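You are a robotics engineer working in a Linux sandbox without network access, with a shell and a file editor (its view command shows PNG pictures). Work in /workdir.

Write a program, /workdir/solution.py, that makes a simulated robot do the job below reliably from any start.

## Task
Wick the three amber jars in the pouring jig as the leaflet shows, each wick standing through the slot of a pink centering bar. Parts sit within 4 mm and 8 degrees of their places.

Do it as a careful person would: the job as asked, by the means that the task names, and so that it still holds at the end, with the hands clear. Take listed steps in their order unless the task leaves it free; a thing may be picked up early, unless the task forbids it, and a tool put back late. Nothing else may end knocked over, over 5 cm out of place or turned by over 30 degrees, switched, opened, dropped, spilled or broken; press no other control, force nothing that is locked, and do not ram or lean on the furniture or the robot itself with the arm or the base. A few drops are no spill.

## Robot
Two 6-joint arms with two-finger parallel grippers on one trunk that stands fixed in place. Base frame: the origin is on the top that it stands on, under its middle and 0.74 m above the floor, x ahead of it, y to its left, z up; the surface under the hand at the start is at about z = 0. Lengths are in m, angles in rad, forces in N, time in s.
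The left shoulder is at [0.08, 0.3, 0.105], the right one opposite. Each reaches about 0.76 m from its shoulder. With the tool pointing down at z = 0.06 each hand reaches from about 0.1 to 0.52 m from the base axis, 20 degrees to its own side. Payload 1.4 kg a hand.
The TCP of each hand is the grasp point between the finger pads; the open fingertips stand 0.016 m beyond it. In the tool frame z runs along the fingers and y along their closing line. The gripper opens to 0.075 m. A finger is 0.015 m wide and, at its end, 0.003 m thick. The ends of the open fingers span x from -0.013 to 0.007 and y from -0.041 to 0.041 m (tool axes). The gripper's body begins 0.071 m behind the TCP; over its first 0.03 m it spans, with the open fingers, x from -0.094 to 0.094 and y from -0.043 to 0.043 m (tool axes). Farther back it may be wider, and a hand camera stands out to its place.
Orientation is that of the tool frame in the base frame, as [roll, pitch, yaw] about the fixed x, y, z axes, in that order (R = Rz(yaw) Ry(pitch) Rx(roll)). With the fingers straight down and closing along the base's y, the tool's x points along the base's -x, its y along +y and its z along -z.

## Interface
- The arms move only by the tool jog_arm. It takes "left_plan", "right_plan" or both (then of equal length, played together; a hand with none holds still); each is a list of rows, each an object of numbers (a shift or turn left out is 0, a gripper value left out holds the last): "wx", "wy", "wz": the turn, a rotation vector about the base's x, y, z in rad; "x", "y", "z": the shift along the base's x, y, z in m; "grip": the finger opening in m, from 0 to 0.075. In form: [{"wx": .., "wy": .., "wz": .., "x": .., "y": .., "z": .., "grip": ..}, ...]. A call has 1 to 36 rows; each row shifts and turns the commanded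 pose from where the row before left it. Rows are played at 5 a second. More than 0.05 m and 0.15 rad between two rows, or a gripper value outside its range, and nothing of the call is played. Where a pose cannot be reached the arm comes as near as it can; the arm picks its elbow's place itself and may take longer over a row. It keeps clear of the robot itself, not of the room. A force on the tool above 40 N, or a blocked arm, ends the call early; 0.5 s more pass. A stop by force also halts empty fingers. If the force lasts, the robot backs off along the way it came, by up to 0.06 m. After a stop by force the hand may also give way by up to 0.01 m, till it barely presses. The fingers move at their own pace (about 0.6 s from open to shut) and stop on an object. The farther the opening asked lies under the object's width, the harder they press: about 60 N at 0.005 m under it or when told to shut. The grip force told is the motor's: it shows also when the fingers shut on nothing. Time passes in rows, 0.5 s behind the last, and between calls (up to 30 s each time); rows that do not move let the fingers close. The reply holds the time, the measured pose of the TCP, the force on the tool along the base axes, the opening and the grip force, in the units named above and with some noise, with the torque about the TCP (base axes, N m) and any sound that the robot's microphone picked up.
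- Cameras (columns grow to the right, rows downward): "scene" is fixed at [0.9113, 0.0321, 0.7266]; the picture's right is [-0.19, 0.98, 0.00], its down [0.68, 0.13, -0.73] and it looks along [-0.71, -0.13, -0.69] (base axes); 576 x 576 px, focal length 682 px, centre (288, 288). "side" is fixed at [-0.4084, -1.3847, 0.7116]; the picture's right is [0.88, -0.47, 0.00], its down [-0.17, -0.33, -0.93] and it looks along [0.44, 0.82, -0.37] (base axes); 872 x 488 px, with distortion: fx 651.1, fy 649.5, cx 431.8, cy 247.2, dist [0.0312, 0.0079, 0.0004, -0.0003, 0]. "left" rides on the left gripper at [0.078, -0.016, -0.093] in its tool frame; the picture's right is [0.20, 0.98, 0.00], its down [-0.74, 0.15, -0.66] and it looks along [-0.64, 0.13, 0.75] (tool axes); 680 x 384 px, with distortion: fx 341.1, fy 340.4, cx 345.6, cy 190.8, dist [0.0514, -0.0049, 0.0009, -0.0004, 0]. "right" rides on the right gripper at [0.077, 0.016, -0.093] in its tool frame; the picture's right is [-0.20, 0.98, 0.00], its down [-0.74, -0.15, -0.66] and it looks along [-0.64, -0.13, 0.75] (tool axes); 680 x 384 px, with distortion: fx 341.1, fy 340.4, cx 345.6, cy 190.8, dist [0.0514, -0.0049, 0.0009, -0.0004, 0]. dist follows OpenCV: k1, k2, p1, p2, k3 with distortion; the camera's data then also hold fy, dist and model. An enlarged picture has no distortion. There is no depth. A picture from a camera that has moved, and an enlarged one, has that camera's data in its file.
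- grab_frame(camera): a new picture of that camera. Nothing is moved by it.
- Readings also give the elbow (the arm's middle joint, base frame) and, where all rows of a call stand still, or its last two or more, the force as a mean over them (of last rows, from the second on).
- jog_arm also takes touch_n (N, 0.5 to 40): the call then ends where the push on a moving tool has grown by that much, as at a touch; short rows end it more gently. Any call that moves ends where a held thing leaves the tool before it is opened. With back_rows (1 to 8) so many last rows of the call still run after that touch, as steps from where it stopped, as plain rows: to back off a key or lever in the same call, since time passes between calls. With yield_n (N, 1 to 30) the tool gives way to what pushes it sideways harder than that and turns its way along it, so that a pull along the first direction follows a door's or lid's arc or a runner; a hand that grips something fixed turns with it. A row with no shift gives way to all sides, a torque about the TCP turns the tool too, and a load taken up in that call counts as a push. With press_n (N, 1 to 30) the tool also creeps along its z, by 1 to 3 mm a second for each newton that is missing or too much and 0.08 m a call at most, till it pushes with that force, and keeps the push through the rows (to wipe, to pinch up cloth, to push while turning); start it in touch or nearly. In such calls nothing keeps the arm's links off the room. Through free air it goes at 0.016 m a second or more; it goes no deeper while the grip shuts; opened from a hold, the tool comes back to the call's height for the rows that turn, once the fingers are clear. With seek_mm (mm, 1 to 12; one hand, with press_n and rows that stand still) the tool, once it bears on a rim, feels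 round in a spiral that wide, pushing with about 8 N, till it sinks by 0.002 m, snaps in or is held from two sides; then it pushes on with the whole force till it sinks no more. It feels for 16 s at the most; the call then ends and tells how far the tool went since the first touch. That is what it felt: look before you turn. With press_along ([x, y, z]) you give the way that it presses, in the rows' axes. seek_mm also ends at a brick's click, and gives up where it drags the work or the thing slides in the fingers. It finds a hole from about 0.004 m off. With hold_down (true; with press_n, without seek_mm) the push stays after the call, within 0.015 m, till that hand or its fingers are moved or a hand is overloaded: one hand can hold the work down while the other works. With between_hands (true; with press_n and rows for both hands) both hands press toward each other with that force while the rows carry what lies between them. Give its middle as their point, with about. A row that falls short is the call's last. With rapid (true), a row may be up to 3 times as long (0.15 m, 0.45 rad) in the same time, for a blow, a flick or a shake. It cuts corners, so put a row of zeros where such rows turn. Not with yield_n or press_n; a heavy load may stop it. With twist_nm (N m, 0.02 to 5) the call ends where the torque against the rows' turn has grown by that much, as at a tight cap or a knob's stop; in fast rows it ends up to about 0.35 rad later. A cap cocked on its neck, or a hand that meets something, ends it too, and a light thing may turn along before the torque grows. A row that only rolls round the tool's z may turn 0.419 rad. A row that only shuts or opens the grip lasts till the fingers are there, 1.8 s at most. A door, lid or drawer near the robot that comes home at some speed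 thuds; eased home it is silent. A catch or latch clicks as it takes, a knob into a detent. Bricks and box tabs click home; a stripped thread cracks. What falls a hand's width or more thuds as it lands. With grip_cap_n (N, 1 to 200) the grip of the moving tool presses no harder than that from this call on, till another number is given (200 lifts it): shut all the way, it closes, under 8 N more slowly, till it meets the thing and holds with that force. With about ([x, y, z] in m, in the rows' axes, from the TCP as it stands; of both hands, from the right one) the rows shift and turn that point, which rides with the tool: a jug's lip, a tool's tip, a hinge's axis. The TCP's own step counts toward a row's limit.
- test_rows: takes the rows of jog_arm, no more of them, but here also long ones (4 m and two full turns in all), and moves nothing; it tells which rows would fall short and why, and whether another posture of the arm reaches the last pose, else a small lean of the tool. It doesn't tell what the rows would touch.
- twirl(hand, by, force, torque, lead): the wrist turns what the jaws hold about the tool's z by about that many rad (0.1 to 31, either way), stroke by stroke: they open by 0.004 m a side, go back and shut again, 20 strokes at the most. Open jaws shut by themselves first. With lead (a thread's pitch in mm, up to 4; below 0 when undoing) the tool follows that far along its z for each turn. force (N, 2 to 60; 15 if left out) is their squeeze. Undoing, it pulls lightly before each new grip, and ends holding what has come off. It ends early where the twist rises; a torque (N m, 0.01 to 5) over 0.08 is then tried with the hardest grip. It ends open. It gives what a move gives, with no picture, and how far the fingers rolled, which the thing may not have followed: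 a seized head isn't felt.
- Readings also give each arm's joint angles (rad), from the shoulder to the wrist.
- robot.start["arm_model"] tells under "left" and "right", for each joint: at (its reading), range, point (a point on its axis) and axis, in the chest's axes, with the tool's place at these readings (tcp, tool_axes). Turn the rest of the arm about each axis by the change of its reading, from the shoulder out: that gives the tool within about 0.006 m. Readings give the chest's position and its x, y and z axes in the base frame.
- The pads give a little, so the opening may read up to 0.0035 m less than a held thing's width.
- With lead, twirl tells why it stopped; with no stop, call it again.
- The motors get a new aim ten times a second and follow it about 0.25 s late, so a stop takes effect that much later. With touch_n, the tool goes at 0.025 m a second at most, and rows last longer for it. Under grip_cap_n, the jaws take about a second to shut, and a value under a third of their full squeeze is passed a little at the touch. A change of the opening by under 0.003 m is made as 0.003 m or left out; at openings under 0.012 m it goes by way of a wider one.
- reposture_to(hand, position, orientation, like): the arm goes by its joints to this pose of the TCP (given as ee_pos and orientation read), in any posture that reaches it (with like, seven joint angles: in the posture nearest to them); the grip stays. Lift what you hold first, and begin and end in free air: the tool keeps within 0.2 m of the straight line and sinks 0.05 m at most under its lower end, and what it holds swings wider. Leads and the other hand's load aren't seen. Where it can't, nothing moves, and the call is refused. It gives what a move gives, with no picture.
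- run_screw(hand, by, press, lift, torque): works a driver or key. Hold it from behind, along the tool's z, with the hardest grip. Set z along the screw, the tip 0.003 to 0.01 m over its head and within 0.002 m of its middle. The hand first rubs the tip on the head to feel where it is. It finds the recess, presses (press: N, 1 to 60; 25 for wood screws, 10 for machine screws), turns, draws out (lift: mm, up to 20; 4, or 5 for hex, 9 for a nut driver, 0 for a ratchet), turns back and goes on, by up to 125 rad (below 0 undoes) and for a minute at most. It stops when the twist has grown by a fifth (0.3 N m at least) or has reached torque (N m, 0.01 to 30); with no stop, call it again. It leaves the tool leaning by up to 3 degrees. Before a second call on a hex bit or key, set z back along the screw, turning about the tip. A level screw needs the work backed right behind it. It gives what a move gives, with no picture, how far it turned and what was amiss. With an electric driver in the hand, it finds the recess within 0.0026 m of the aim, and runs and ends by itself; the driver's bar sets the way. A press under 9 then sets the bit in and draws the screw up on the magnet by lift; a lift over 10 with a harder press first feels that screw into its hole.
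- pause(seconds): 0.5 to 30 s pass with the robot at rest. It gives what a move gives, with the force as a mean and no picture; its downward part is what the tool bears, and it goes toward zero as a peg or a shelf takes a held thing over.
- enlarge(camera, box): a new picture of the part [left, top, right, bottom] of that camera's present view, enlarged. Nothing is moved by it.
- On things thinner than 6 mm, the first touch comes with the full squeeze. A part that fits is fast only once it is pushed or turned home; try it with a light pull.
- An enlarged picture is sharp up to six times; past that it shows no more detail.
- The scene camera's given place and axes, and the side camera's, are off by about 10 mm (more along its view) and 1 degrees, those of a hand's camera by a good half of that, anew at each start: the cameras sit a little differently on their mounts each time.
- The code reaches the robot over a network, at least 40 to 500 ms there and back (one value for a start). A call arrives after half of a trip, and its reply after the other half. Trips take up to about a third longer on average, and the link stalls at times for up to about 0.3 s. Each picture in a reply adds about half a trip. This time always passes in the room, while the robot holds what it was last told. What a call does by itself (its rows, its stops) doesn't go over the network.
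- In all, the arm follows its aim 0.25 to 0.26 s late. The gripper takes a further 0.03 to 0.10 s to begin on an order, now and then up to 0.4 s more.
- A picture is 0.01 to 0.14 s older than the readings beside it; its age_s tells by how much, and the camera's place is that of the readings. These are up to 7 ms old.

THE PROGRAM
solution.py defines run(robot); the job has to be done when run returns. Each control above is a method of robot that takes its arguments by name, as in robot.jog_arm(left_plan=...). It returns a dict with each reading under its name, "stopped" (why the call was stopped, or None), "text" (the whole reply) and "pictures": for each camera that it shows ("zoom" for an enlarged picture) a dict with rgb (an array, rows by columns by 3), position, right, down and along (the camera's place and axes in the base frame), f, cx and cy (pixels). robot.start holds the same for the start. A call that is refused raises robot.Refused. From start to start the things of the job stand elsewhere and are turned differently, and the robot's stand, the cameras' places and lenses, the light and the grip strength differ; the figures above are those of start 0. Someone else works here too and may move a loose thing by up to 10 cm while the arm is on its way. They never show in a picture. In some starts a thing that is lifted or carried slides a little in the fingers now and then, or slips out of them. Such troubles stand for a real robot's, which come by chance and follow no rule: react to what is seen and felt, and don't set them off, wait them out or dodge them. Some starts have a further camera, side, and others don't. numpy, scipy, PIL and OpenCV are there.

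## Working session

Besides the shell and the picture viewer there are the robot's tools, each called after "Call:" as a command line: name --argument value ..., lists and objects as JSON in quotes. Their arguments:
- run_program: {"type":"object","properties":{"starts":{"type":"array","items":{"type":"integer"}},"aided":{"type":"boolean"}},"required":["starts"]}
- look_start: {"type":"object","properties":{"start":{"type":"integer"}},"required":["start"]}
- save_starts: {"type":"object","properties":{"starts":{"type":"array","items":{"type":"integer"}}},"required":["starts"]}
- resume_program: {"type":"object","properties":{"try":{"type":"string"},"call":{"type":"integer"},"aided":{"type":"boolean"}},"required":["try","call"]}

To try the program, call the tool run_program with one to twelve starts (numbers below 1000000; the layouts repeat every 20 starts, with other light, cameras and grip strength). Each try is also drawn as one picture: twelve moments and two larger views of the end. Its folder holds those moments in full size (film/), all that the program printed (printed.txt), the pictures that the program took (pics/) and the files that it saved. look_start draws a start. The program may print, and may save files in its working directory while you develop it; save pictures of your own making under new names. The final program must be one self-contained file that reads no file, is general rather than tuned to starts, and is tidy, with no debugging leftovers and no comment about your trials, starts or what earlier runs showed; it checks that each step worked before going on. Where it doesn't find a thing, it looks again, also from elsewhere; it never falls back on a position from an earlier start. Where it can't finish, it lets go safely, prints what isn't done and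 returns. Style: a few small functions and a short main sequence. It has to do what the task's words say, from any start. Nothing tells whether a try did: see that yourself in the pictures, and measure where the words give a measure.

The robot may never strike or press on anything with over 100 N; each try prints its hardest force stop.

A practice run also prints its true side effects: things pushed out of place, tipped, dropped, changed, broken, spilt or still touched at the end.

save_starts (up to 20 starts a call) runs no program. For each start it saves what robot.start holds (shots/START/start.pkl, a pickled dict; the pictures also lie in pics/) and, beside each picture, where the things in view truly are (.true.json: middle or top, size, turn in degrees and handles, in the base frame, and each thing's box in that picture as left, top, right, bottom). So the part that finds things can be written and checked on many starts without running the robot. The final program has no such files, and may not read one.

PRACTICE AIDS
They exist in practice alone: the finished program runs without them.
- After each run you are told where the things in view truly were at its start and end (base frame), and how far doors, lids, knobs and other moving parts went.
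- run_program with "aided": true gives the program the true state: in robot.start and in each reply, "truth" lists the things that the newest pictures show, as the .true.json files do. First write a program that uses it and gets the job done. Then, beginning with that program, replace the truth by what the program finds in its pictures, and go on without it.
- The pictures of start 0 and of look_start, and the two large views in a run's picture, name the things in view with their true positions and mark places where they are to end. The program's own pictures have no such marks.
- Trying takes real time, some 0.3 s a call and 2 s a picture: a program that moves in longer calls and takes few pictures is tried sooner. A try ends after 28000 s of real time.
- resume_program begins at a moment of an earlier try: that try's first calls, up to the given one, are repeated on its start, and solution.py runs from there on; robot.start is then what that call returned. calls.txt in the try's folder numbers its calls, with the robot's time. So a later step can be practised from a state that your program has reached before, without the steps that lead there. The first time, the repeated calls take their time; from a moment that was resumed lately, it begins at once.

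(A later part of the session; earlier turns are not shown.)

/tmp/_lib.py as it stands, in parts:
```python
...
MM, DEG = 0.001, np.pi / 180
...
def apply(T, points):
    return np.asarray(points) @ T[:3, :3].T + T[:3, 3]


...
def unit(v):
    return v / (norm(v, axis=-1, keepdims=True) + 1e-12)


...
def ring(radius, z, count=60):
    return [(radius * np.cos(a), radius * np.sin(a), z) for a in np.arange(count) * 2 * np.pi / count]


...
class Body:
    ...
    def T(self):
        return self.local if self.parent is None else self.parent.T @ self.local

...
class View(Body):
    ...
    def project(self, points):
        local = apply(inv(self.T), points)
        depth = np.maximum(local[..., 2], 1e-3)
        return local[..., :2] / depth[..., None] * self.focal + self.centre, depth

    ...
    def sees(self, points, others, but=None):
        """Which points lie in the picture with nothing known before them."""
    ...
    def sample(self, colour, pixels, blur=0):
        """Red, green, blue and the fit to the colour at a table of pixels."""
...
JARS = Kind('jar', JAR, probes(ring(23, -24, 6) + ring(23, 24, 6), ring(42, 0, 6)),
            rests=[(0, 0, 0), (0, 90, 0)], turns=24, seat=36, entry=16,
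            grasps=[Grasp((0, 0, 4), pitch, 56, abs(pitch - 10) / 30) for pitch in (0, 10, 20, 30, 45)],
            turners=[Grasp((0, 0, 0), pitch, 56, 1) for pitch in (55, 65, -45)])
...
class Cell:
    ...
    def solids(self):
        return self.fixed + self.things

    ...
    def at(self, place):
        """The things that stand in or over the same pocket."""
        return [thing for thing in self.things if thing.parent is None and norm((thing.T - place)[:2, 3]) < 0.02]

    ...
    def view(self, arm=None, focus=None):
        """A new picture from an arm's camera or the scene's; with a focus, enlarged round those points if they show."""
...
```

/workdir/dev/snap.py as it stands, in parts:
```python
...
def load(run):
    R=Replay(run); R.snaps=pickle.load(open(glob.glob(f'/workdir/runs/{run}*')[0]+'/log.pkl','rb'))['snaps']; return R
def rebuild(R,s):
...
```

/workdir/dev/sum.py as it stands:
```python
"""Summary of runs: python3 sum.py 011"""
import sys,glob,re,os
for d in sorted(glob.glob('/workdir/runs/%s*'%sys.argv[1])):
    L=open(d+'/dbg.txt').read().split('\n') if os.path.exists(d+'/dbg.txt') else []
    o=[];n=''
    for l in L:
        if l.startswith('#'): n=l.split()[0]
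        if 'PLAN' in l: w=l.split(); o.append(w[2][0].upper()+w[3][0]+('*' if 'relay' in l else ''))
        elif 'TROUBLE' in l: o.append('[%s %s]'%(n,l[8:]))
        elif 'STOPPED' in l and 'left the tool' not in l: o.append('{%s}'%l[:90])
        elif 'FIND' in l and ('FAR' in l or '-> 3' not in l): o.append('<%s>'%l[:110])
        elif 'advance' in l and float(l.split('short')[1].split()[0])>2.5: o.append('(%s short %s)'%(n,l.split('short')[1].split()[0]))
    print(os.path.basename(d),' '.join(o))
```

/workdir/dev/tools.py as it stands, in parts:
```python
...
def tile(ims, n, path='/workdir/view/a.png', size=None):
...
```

```bash
cd /workdir/dev && cat resnap.py t17.py t18.py; export OMP_NUM_THREADS=1; python3 sum.py 011; python3 sum.py 010; ls ../runs/011_start2 ../runs/011_start2/pics | head -20
```

```text
from tools import *
exec(load_src('k')); ECHO=False; os.chdir('/tmp')
exec(open('/workdir/dev/logger.py').read())
R=Replay(sys.argv[1])
try: run(R)
except (Trouble,Replay.End): pass
f=glob.glob(f'/workdir/runs/{sys.argv[1]}*')[0]+'/log.pkl'; L=pickle.load(open(f,'rb')); L['snaps']=_SNAPS; pickle.dump(L,open(f,'wb')); print([(s['n'],s['what']) for s in _SNAPS])
from t16 import *
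for n in map(int,sys.argv[1:]):
    c=make(n)
    for k in (JARS,WICKS):
        for t,p in zip(c.all(k),c.places(k)): t.local=p
    for th in c.all(BARS):
        gs=BARS.grasps if th.upright else BARS.turners
        costs=[taking(c,a,th,g)[0] for a in c.arms for g in gs]
        if min(costs)<5 and th.upright: continue
        print(n,'jig',c.jig.T[:2,3],'bar',th.T[:3,3]*1000,'yaw %.0f tilt %.0f'%(np.degrees(np.arctan2(th.T[1,0],th.T[0,0])),np.degrees(np.arccos(th.T[2,2]))),'min cost %.1f'%min(costs))
        rows=[]
        for a in c.arms:
            ob=c.obstacles(a,[th])
            for gi,g in enumerate(gs):
                for ti,(cost,T) in enumerate(g.takes):
                    for tu in BARS.turns:
                        P=th.T@tu@T; q,m=a.chain.solve([P,backed(P)])
                        if m.min()>-0.3:
                            parts=a.parts(Body(P),g.gap)
                            rooms=[(min(clearance([p],[o]) for o in ob),i) for i,p in enumerate(parts)]
                            r,i=min(rooms); o=min(ob,key=lambda o:clearance([parts[i]],[o]))
                            nm=[k for k,v in globals().items() if v is o.shape][:1]
                            rows.append((min(m.min()/DEG,r/MM),'%s g%d s%d margin %.0f(j%d) room %.1f part%d %s'%(a.side,gi,SLACK[ti],m.min()/DEG,np.minimum(q-a.chain.limits[:,0],a.chain.limits[:,1]-q).min(0).argmin(),r/MM,i,nm)))
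        for r in sorted(rows,reverse=True)[:4]: print('     ',r[1])
from t16 import *
c=make(0); res=[]
pts=np.array(box((-125,-88,-44,0,44,88,125),(-42,-25,0,25,42),(22,))+box((-110,-88,0,88,110),(-28,0,28),(50,80,110,140)))*MM
V={a:View(dict(a.lens),a.mount,parent=Body(np.eye(4))) for a in c.arms}
for dx,dy,h,p,z in itertools.product((.12,.15,.18),(.25,.28),(-70,-80,-90,-100),(25,35),(.15,.17,.19)):
    sh=[];mg=[];off=[];room=[]
    for jx,jy in((.28,-.07),(.23,.08),(.23,-.12),(.28,.03)):
        c.jig.local[:2,3]=jx,jy; c.leaflet[0].local=c.jig.local
        for a in c.arms:
            T=a.lookout(jx+dx,a.sign*jy+dy,h,p,z); v=V[a]; v.parent.local=T; v.blockers=a.parts(Body(T),OPEN)[:3]
            sh.append(v.sees(apply(c.jig.T,pts),[]).mean()); mg.append(a.chain.solve(T)[1][0]/DEG); e=v.T[:3,3]; off.append(np.degrees(np.arctan2(e[0]-jx,abs(e[1]-jy))));room.append(a.room(T,OPEN,c.leaflet))
    res.append((min(sh),np.mean(sh),min(mg),min(off),max(off),min(room),dx,dy,h,p,z))
for r in sorted([r for r in res if r[2]>3 and r[3]>11],reverse=True)[:12]: print(np.array(r))
011_start0 <#28 FIND bar 0 -> 2 err(0.3 -0.1 -0.2 y-0 t0/0 z20) err(0.2 -0.2 -0.1 y0 t1/0 z20)> Lj Lj [#79 a jar is not where it was] <#87 FIND bar 2 -> 2> Lj Rj [#152 a wick has been moved] <#158 FIND wick 2 -> 2> Rj [#178 a jar is not where it was] Rj [#206 a jar slipped out of the fingers] Rj Rw Rw Rw Rb Rb Rb* Rb Rw Rb Rb
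011_start12 Lj Lj Lj Lw Rw Lw Rb Rb (#406 short 2.6) Rb
011_start2 Lj [#30 a wick has been moved] <#36 FIND wick 2 -> 2> <#59 FIND wick 2 -> 3 FAR(237 41 21)> Lj Lj Lj [#164 a jar slipped out of the fingers] Lj Rw (#256 short 48.6) (#271 short 46.4) (#290 short 47.4) [#290 the wick does not go down] Rw (#340 short 46.6) {#364   STOPPED stopped in row 2 (right hand): the force on the tool passed its limit at 41} (#359 short 52.8) (#378 short 46.8) [#378 the wick does not go down] Rw {#433   STOPPED stopped in row 2 (right hand): the force on the tool passed its limit at 45} (#428 short 52.9) {#460   STOPPED stopped in row 2 (right hand): the force on the tool passed its limit at 42} (#455 short 52.7) (#472 short 45.6) [#472 the wick does not go down] Rw (#535 short 47.0) (#554 short 47.3) (#573 short 47.3) [#573 the wick does not go down] Rw (#635 short 47.0) (#652 short 47.2) (#671 short 47.1) [#671 the wick does not go down] Lw [#765 no wick can be taken where it lies] [#765 no wick can be taken where it lies] [#765 no wick can be taken where it lies] [#765 no wick can be taken where it lies] [#765 no wick can be taken where it lies] [#765 no wick can be taken where it lies]
011_start6 Lj Rj Lj Rw Rw Rw Rb Rb Rb [#447 a bar slipped out of the fingers] Rb Lb
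011_start7 Lj Lj Rj Lw Rw Lw Rb Rb Rb Rb Rb* Lb Lb Lb
011_start8 <#28 FIND jar 0 -> 3 err(-3.9 -2.4 0.8 t0/0 z42) err(0.3 -0.4 0.8 t0/0 z42) FAR(290 169 27)> <#28 FIND bar 0 -> 2 err(-0.5 0.1 0.6 y-0 t2/0 z20) err(0.1 -0.2 -0.2 y0 t1/0 z20)> Rj [#31 a jar is not where it was] <#39 FIND bar 2 -> 2> Rj Lj [#106 a jar is not where it was] Rj Lj [#164 a jar is not where it was] Lj Rw Rw Rw Rb Rb Rb* (#499 short 70.0) [#501 the fingers did not get a bar] Rb* (#525 short 50.5) [#527 the fingers did not get a bar] Rb* (#550 short 55.1) [#552 the fingers did not get a bar] Rb* (#588 short 66.0) [#590 the fingers did not get a bar] Rb* (#628 short 56.8) [#630 the fingers did not get a bar] Rb* (#672 short 69.3) [#674 the fingers did not get a bar]
010_start2 Lj [#30 a wick has been moved] <#36 FIND wick 2 -> 3 FAR(464 -409 7)> Lj [#38 a wick has been moved] Lj [#58 a wick has been moved] Lj [#78 a wick has been moved] Lj [#98 a wick has been moved]
010_start6 Lj Rj [#72 a jar has been moved] Rj [#95 the jar slipped out of the fingers] [#101 the left arm finds no free way]
010_start9 Rj Lj Lj Rw Lw Rw Rw [#307 a wick is not where it was] Rb Rb Lb
../runs/011_start2:
calls.txt
dbg.txt
film
film.png
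log.pkl
pics
printed.txt
solution.py

../runs/011_start2/pics:
000_left.json
000_left.png
000_right.json
000_right.png
000_scene.json
000_scene.png
000_side.json
000_side.png
006_left.json
```

```bash
cd /workdir/dev && export OMP_NUM_THREADS=1 && cat > t22.py <<'E'
"""Which end of a jar is open: colours of the two end discs in the looks of a run."""
from snap import *
import snap
snap.ECHO=False
for run in sys.argv[1:]:
    R=load(run)
    for s in R.snaps:
        if s['what']!='look': continue
        c,arm,things=rebuild(R,s)
        js=[t for t in things if t.kind is JARS]
        if not js or (len(things)>1 and not run.endswith('start2')): continue
        j=js[0]
        if j.parent: continue
        focus=apply(j.T,j.shape.cloud); o=[]
        for name,src in (('L',c.arms[0]),('R',c.arms[1]),('S',None)):
            v=c.view(src,focus)
            if not v: continue
            disc=np.array([p for r in (7,13,19) for p in ring(r,30,12)])*MM
            ends=[apply(j.T,disc*(1,1,k)) for k in (1,-1)]
            seen=[v.sees(e,c.solids(),j) for e in ends]
            if min(map(np.sum,seen))<8: continue
            col=[np.median(v.sample('amber',v.project(e[m])[0][None])[0][:,:3]**2-0.02,0) for e,m in zip(ends,seen)]
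            ray=unit(j.T[:3,3]-v.T[:3,3]); ang=np.degrees(np.arccos(-ray@j.T[:3,2]))
            o.append('%s%s a%3.0f dG/R %5.2f lum %5.2f'%(name,'*' if src is arm else ' ',ang,col[0][1]/col[0][0]-col[1][1]/col[1][0],np.log(col[0].sum()/col[1].sum())))
        print(run,s['n'],'z%.0f up%.1f'%(j.T[2,3]*1000,j.T[2,2]),' | '.join(o))
E
python3 t22.py 011_start2 011_start7 011_start8 011_start0 011_start6 2>&1 | cut -c1-150 | awk 'NR%2==0 || /start2/' | head -75
```

```text
011_start2 62 z42 up1.0 L* a 36 dG/R -0.13 lum  0.29 | R  a 75 dG/R  0.16 lum  0.20 | S  a 37 dG/R  0.03 lum  0.60
011_start2 66 z42 up1.0 L* a 37 dG/R -0.11 lum  0.31 | S  a 37 dG/R  0.03 lum  0.58
011_start2 99 z48 up1.0 
011_start2 108 z42 up1.0 L* a 35 dG/R -0.08 lum  0.16 | S  a 31 dG/R -0.03 lum  0.39
011_start2 112 z42 up1.0 L* a 36 dG/R -0.08 lum  0.14 | S  a 31 dG/R  0.03 lum  0.35
011_start2 141 z49 up1.0 
011_start2 150 z43 up1.0 L* a 35 dG/R -0.09 lum  0.64 | R  a 74 dG/R  0.21 lum  0.33
011_start2 154 z43 up1.0 L* a 36 dG/R -0.05 lum  0.66 | R  a 74 dG/R  0.22 lum  0.36
011_start2 174 z39 up0.0 L* a 70 dG/R  0.26 lum  0.16 | S  a 69 dG/R -0.11 lum  0.08
011_start2 179 z40 up0.0 L* a 71 dG/R  0.28 lum  0.31 | S  a 70 dG/R -0.09 lum  0.08
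011_start2 212 z49 up1.0 
011_start2 237 z47 up1.0 
011_start2 245 z46 up1.0 
011_start2 253 z46 up1.0 
011_start2 263 z46 up1.0 
011_start2 268 z46 up1.0 
011_start2 279 z46 up1.0 
011_start2 287 z46 up1.0 
011_start2 331 z46 up1.0 
011_start2 337 z46 up1.0 
011_start2 348 z46 up1.0 
011_start2 356 z46 up1.0 
011_start2 367 z46 up1.0 
011_start2 375 z46 up1.0 
011_start2 419 z46 up1.0 
011_start2 425 z46 up1.0 
011_start2 436 z46 up1.0 
011_start2 444 z46 up1.0 
011_start2 452 z46 up1.0 
011_start2 463 z46 up1.0 
011_start2 469 z46 up1.0 
011_start2 525 z46 up1.0 
011_start2 532 z46 up1.0 
011_start2 543 z46 up1.0 
011_start2 551 z46 up1.0 
011_start2 562 z46 up1.0 
011_start2 570 z46 up1.0 
011_start2 628 z46 up1.0 
011_start2 632 z46 up1.0 
011_start2 643 z46 up1.0 
011_start2 649 z46 up1.0 
011_start2 660 z46 up1.0 
011_start2 668 z46 up1.0 
011_start2 732 z48 up1.0 
011_start2 740 z48 up1.0 
011_start7 31 z37 up1.0 L* a 36 dG/R -0.23 lum  0.23 | R  a 94 dG/R  0.18 lum  0.54 | S  a 64 dG/R  0.09 lum  0.49
011_start7 66 z49 up1.0 
011_start7 79 z43 up1.0 L* a 38 dG/R -0.04 lum  0.22 | R  a 74 dG/R  0.16 lum  0.30 | S  a 43 dG/R  0.11 lum  0.73
011_start7 118 z43 up1.0 L  a 72 dG/R  0.00 lum -0.32 | R* a 46 dG/R -0.01 lum  0.75 | S  a 37 dG/R -0.02 lum  0.44
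011_start7 153 z49 up1.0 
011_start8 64 z43 up1.0 L  a 72 dG/R -0.04 lum -0.37 | R* a 37 dG/R -0.05 lum  0.01 | S  a 43 dG/R  0.06 lum  0.65
011_start8 97 z49 up1.0 
011_start8 116 z43 up1.0 L  a 57 dG/R  0.04 lum  0.19 | R* a 38 dG/R -0.15 lum  0.14
011_start8 155 z49 up1.0 
011_start8 175 z39 up0.9 L* a 35 dG/R  0.01 lum  0.42
011_start8 205 z48 up1.0 
011_start0 35 z42 up1.0 L* a 37 dG/R -0.11 lum  0.19 | S  a 42 dG/R  0.07 lum  0.65
011_start0 79 z43 up1.0 L* a 36 dG/R -0.20 lum  0.15 | S  a 38 dG/R  0.03 lum  0.52
011_start0 117 z42 up1.0 L* a 38 dG/R -0.14 lum  0.23 | S  a 38 dG/R  0.04 lum  0.54
011_start0 178 z42 up1.0 L  a 61 dG/R  0.03 lum  0.14 | R* a 46 dG/R -0.01 lum  0.47 | S  a 36 dG/R -0.01 lum  0.43
011_start0 197 z43 up1.0 L  a 61 dG/R  0.08 lum  0.11 | R* a 48 dG/R  0.01 lum  0.52 | S  a 36 dG/R  0.05 lum  0.40
011_start0 235 z43 up1.0 L  a 61 dG/R  0.04 lum  0.14 | R* a 47 dG/R -0.00 lum  0.53 | S  a 36 dG/R -0.00 lum  0.41
011_start6 31 z30 up1.0 L* a 36 dG/R -0.21 lum  0.04
011_start6 67 z49 up1.0 
011_start6 81 z43 up1.0 R* a 40 dG/R -0.06 lum  0.50
011_start6 122 z43 up1.0 L* a 35 dG/R -0.13 lum -0.34 | R  a 74 dG/R  0.16 lum  0.34
011_start6 157 z49 up1.0 
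```

```bash
cd /workdir/dev && export OMP_NUM_THREADS=1 && python3 - <<'E'
from snap import *
import snap
snap.ECHO=False
R=load('011_start2'); ims=[]
for n in (174,179,154,237):
    s=[s for s in R.snaps if s['n']==n][0]; c,arm,things=rebuild(R,s)
    j=[t for t in things if t.kind is JARS][0]
    for src in (*c.arms,None):
        v=c.view(src,apply(j.T,j.shape.cloud))
        if v:
            px=v.project(apply(j.T,j.shape.cloud))[0]; mid=(px.min(0)+px.max(0))/2; k=400/(np.ptp(px,axis=0).max()*1.25)
            im=cv2.warpAffine((np.clip(v.rgb,0,1)*255).astype(np.uint8)[:,:,::-1],np.array([[k,0,200-k*mid[0]],[0,k,200-k*mid[1]]]),(400,400))
            p=(v.project(apply(j.T,0.03*Z))[0]-mid)*k+200; cv2.circle(im,(int(p[0]),int(p[1])),4,(0,255,0),-1); cv2.putText(im,str(n),(5,20),0,0.7,(0,255,0),2); ims.append(im)
tile(ims[:8],4)
E
```

```text
(no output)
```

View /workdir/view/a.png

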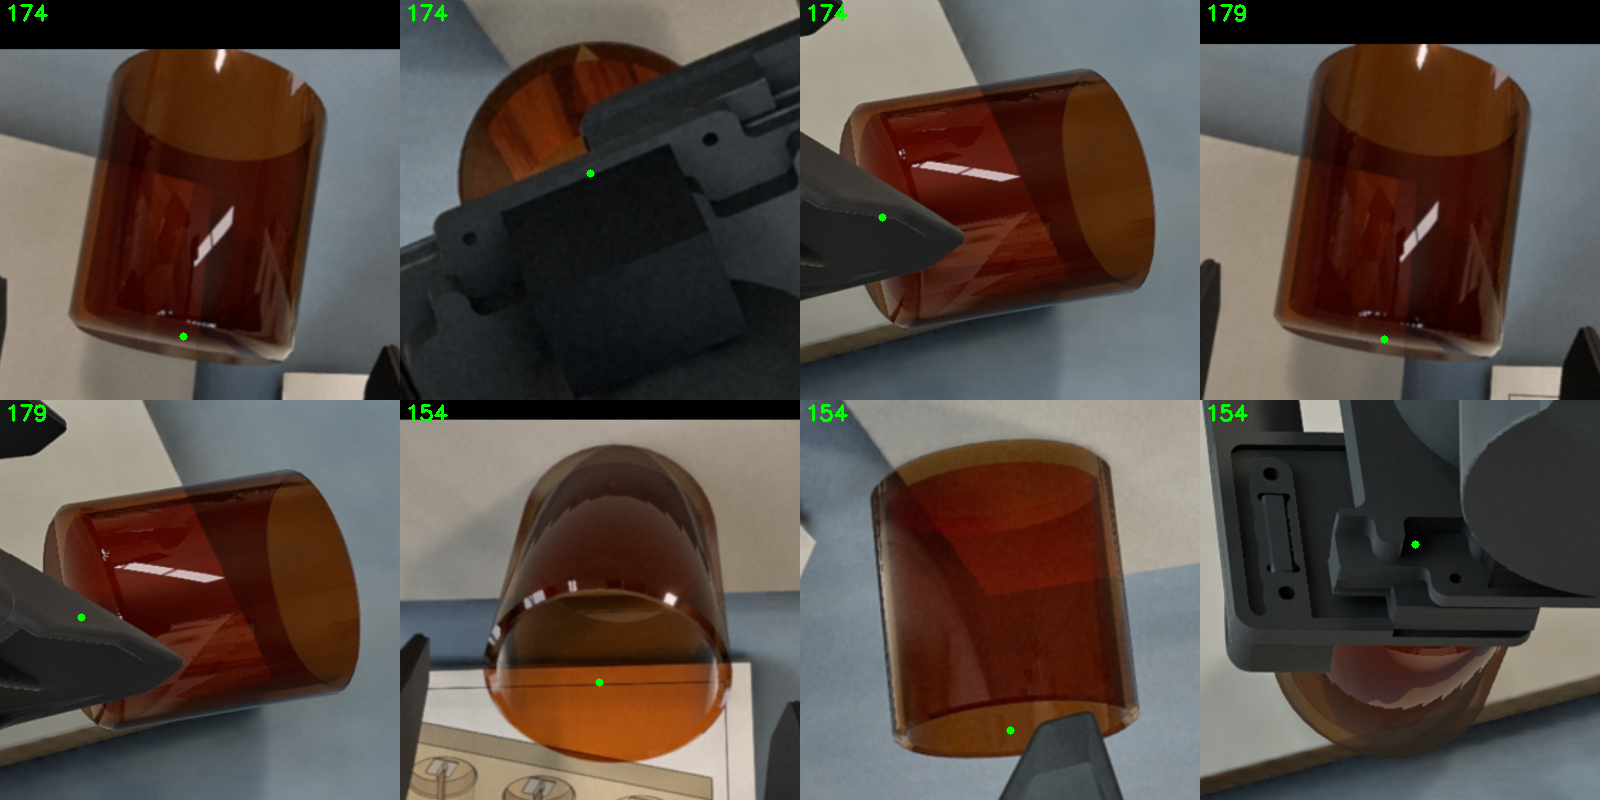

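```bash
cd /workdir/dev && export OMP_NUM_THREADS=1 && cat > t22.py <<'E'
"""Which end of a jar is open: colours of the two end discs in the looks of a run."""
from snap import *
import snap
snap.ECHO=False
def steps(v,j,others):
    out=[]
    for z in (30,-30):
        inner,outer=(apply(j.T,np.array(ring(r,h))*MM) for r,h in ((19,z),(29,0.75*z)))
        centre,middle=v.project(apply(j.T,[z*MM*Z,0*Z]))[0]
        pi,po=v.project(inner)[0],v.project(outer)[0]
        radial=inner-apply(j.T,z*MM*Z); ray=unit(j.T[:3,3]-v.T[:3,3]); ax=j.T[:3,2]
        side=unit(ray-(ray@ax)*ax)*np.sign(ray@ax)*np.sign(z)
        keep=(unit(radial)@side>0.6)&v.sees(inner,others,j)&v.sees(outer,others,j)
        if keep.sum()<5: return None
        a,b=(v.sample('amber',p[keep][None])[0] for p in (pi,po))
        out.append((np.median(np.log(a[:,1]/b[:,1])),np.median(a[:,1]/a[:,0]-b[:,1]/b[:,0])))
    return np.array(out)
for run in sys.argv[1:]:
    R=load(run)
    for s in R.snaps:
        if s['what']!='look': continue
        c,arm,things=rebuild(R,s)
        js=[t for t in things if t.kind is JARS]
        if not js or len(things)>1: continue
        j=js[0]
        if j.parent or c.at(j.T) and j.T[2,3]>0.046: continue
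        focus=apply(j.T,j.shape.cloud); o=[]
        for name,src in (('L',c.arms[0]),('R',c.arms[1]),('S',None)):
            v=c.view(src,focus)
            if not v: continue
            r=steps(v,j,c.solids())
            if r is None: continue
            ray=unit(j.T[:3,3]-v.T[:3,3]); ang=np.degrees(np.arccos(-ray@j.T[:3,2]))
            o.append('%s%s a%3.0f G %5.2f/%5.2f hue %5.2f/%5.2f'%(name,'*' if src is arm else ' ',ang,*r[:,0],*r[:,1]))
        print(run[4:],s['n'],'up%.1f'%(j.T[2,2]),' | '.join(o))
E
python3 t22.py 011_start2 011_start7 011_start8 011_start0 011_start6 011_start12 2>&1 | cut -c1-170 | awk 'NR%2==0 || /start2 17/' | head -75
```

```text
start2 66 up1.0 L* a 37 G  0.04/-0.19 hue -0.08/ 0.04 | S  a 37 G  0.31/-0.36 hue  0.03/-0.06
start2 112 up1.0 L* a 36 G -0.01/ 0.01 hue -0.08/ 0.09 | S  a 31 G  0.29/-0.02 hue  0.07/ 0.05
start2 154 up1.0 L* a 36 G -0.00/-0.06 hue -0.00/-0.01 | R  a 74 G  0.38/ 0.11 hue  0.15/ 0.03
start2 174 up0.0 L* a 70 G  0.11/ 0.41 hue  0.07/ 0.16 | S  a 69 G  0.06/ 0.51 hue  0.04/ 0.16
start2 179 up0.0 L* a 71 G  0.14/ 0.44 hue  0.10/ 0.16 | S  a 70 G  0.15/ 0.43 hue  0.08/ 0.16
start7 35 up1.0 L* a 39 G  0.06/-0.39 hue -0.06/-0.10 | R  a 93 G  0.30/ 0.35 hue  0.14/ 0.17 | S  a 64 G  0.46/ 0.27 hue  0.18/ 0.12
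start7 79 up1.0 L* a 38 G -0.03/-0.30 hue -0.00/-0.14 | R  a 74 G  0.42/ 0.19 hue  0.17/ 0.08 | S  a 43 G  0.39/-0.23 hue  0.10/-0.10
start7 123 up1.0 L  a 72 G  0.43/ 0.68 hue  0.18/ 0.23 | R* a 47 G  0.05/ 0.10 hue  0.06/-0.01 | S  a 37 G  0.15/-0.32 hue -0.04/-0.07
start8 64 up1.0 L  a 72 G  0.28/ 0.66 hue  0.20/ 0.28 | R* a 37 G -0.03/-0.27 hue -0.04/-0.14 | S  a 43 G  0.42/-0.08 hue  0.09/-0.06
start8 106 up1.0 L* a 35 G -0.08/ 0.10 hue -0.02/ 0.09
start8 121 up1.0 L  a 57 G  0.55/ 0.46 hue  0.21/ 0.17 | R* a 40 G  0.09/-0.21 hue -0.05/-0.01
start8 175 up0.9 L* a 35 G  0.17/-0.06 hue -0.04/-0.02
start0 31 up1.0 
start0 79 up1.0 L* a 36 G  0.03/ 0.15 hue -0.05/ 0.12 | S  a 38 G  0.30/-0.40 hue  0.03/-0.09
start0 117 up1.0 L* a 38 G  0.12/-0.27 hue -0.05/-0.06 | S  a 38 G  0.32/-0.36 hue  0.04/-0.08
start0 189 up1.0 L  a 61 G  0.48/ 0.50 hue  0.18/ 0.17 | R* a 48 G  0.41/ 0.05 hue  0.10/ 0.08 | S  a 36 G  0.22/ 0.04 hue -0.00/ 0.06
start0 230 up1.0 L  a 61 G  0.46/ 0.49 hue  0.13/ 0.17 | R* a 47 G  0.39/ 0.03 hue  0.06/ 0.09 | S  a 36 G  0.20/-0.06 hue -0.01/ 0.03
start6 31 up1.0 L* a 36 G -0.09/ 0.09 hue -0.10/ 0.11 | R  a 76 G  0.43/ 0.29 hue  0.18/ 0.10
start6 76 up1.0 R* a 37 G -0.15/ 0.02 hue -0.03/ 0.04 | S  a 51 G -0.05/ 0.16 hue  0.07/ 0.02
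start6 122 up1.0 L* a 35 G -0.15/ 0.07 hue -0.13/ 0.07 | R  a 74 G  0.39/ 0.18 hue  0.15/ 0.10
start12 31 up1.0 L* a 36 G -0.03/-0.05 hue -0.09/ 0.03 | S  a 53 G  0.50/-0.05 hue  0.18/ 0.00
start12 73 up1.0 L* a 36 G  0.08/-0.20 hue -0.05/-0.01 | S  a 49 G  0.45/ 0.05 hue  0.15/ 0.08
start12 118 up1.0 L* a 35 G -0.22/ 0.23 hue -0.04/ 0.06 | R  a 72 G  0.38/ 0.18 hue  0.14/ 0.08
```

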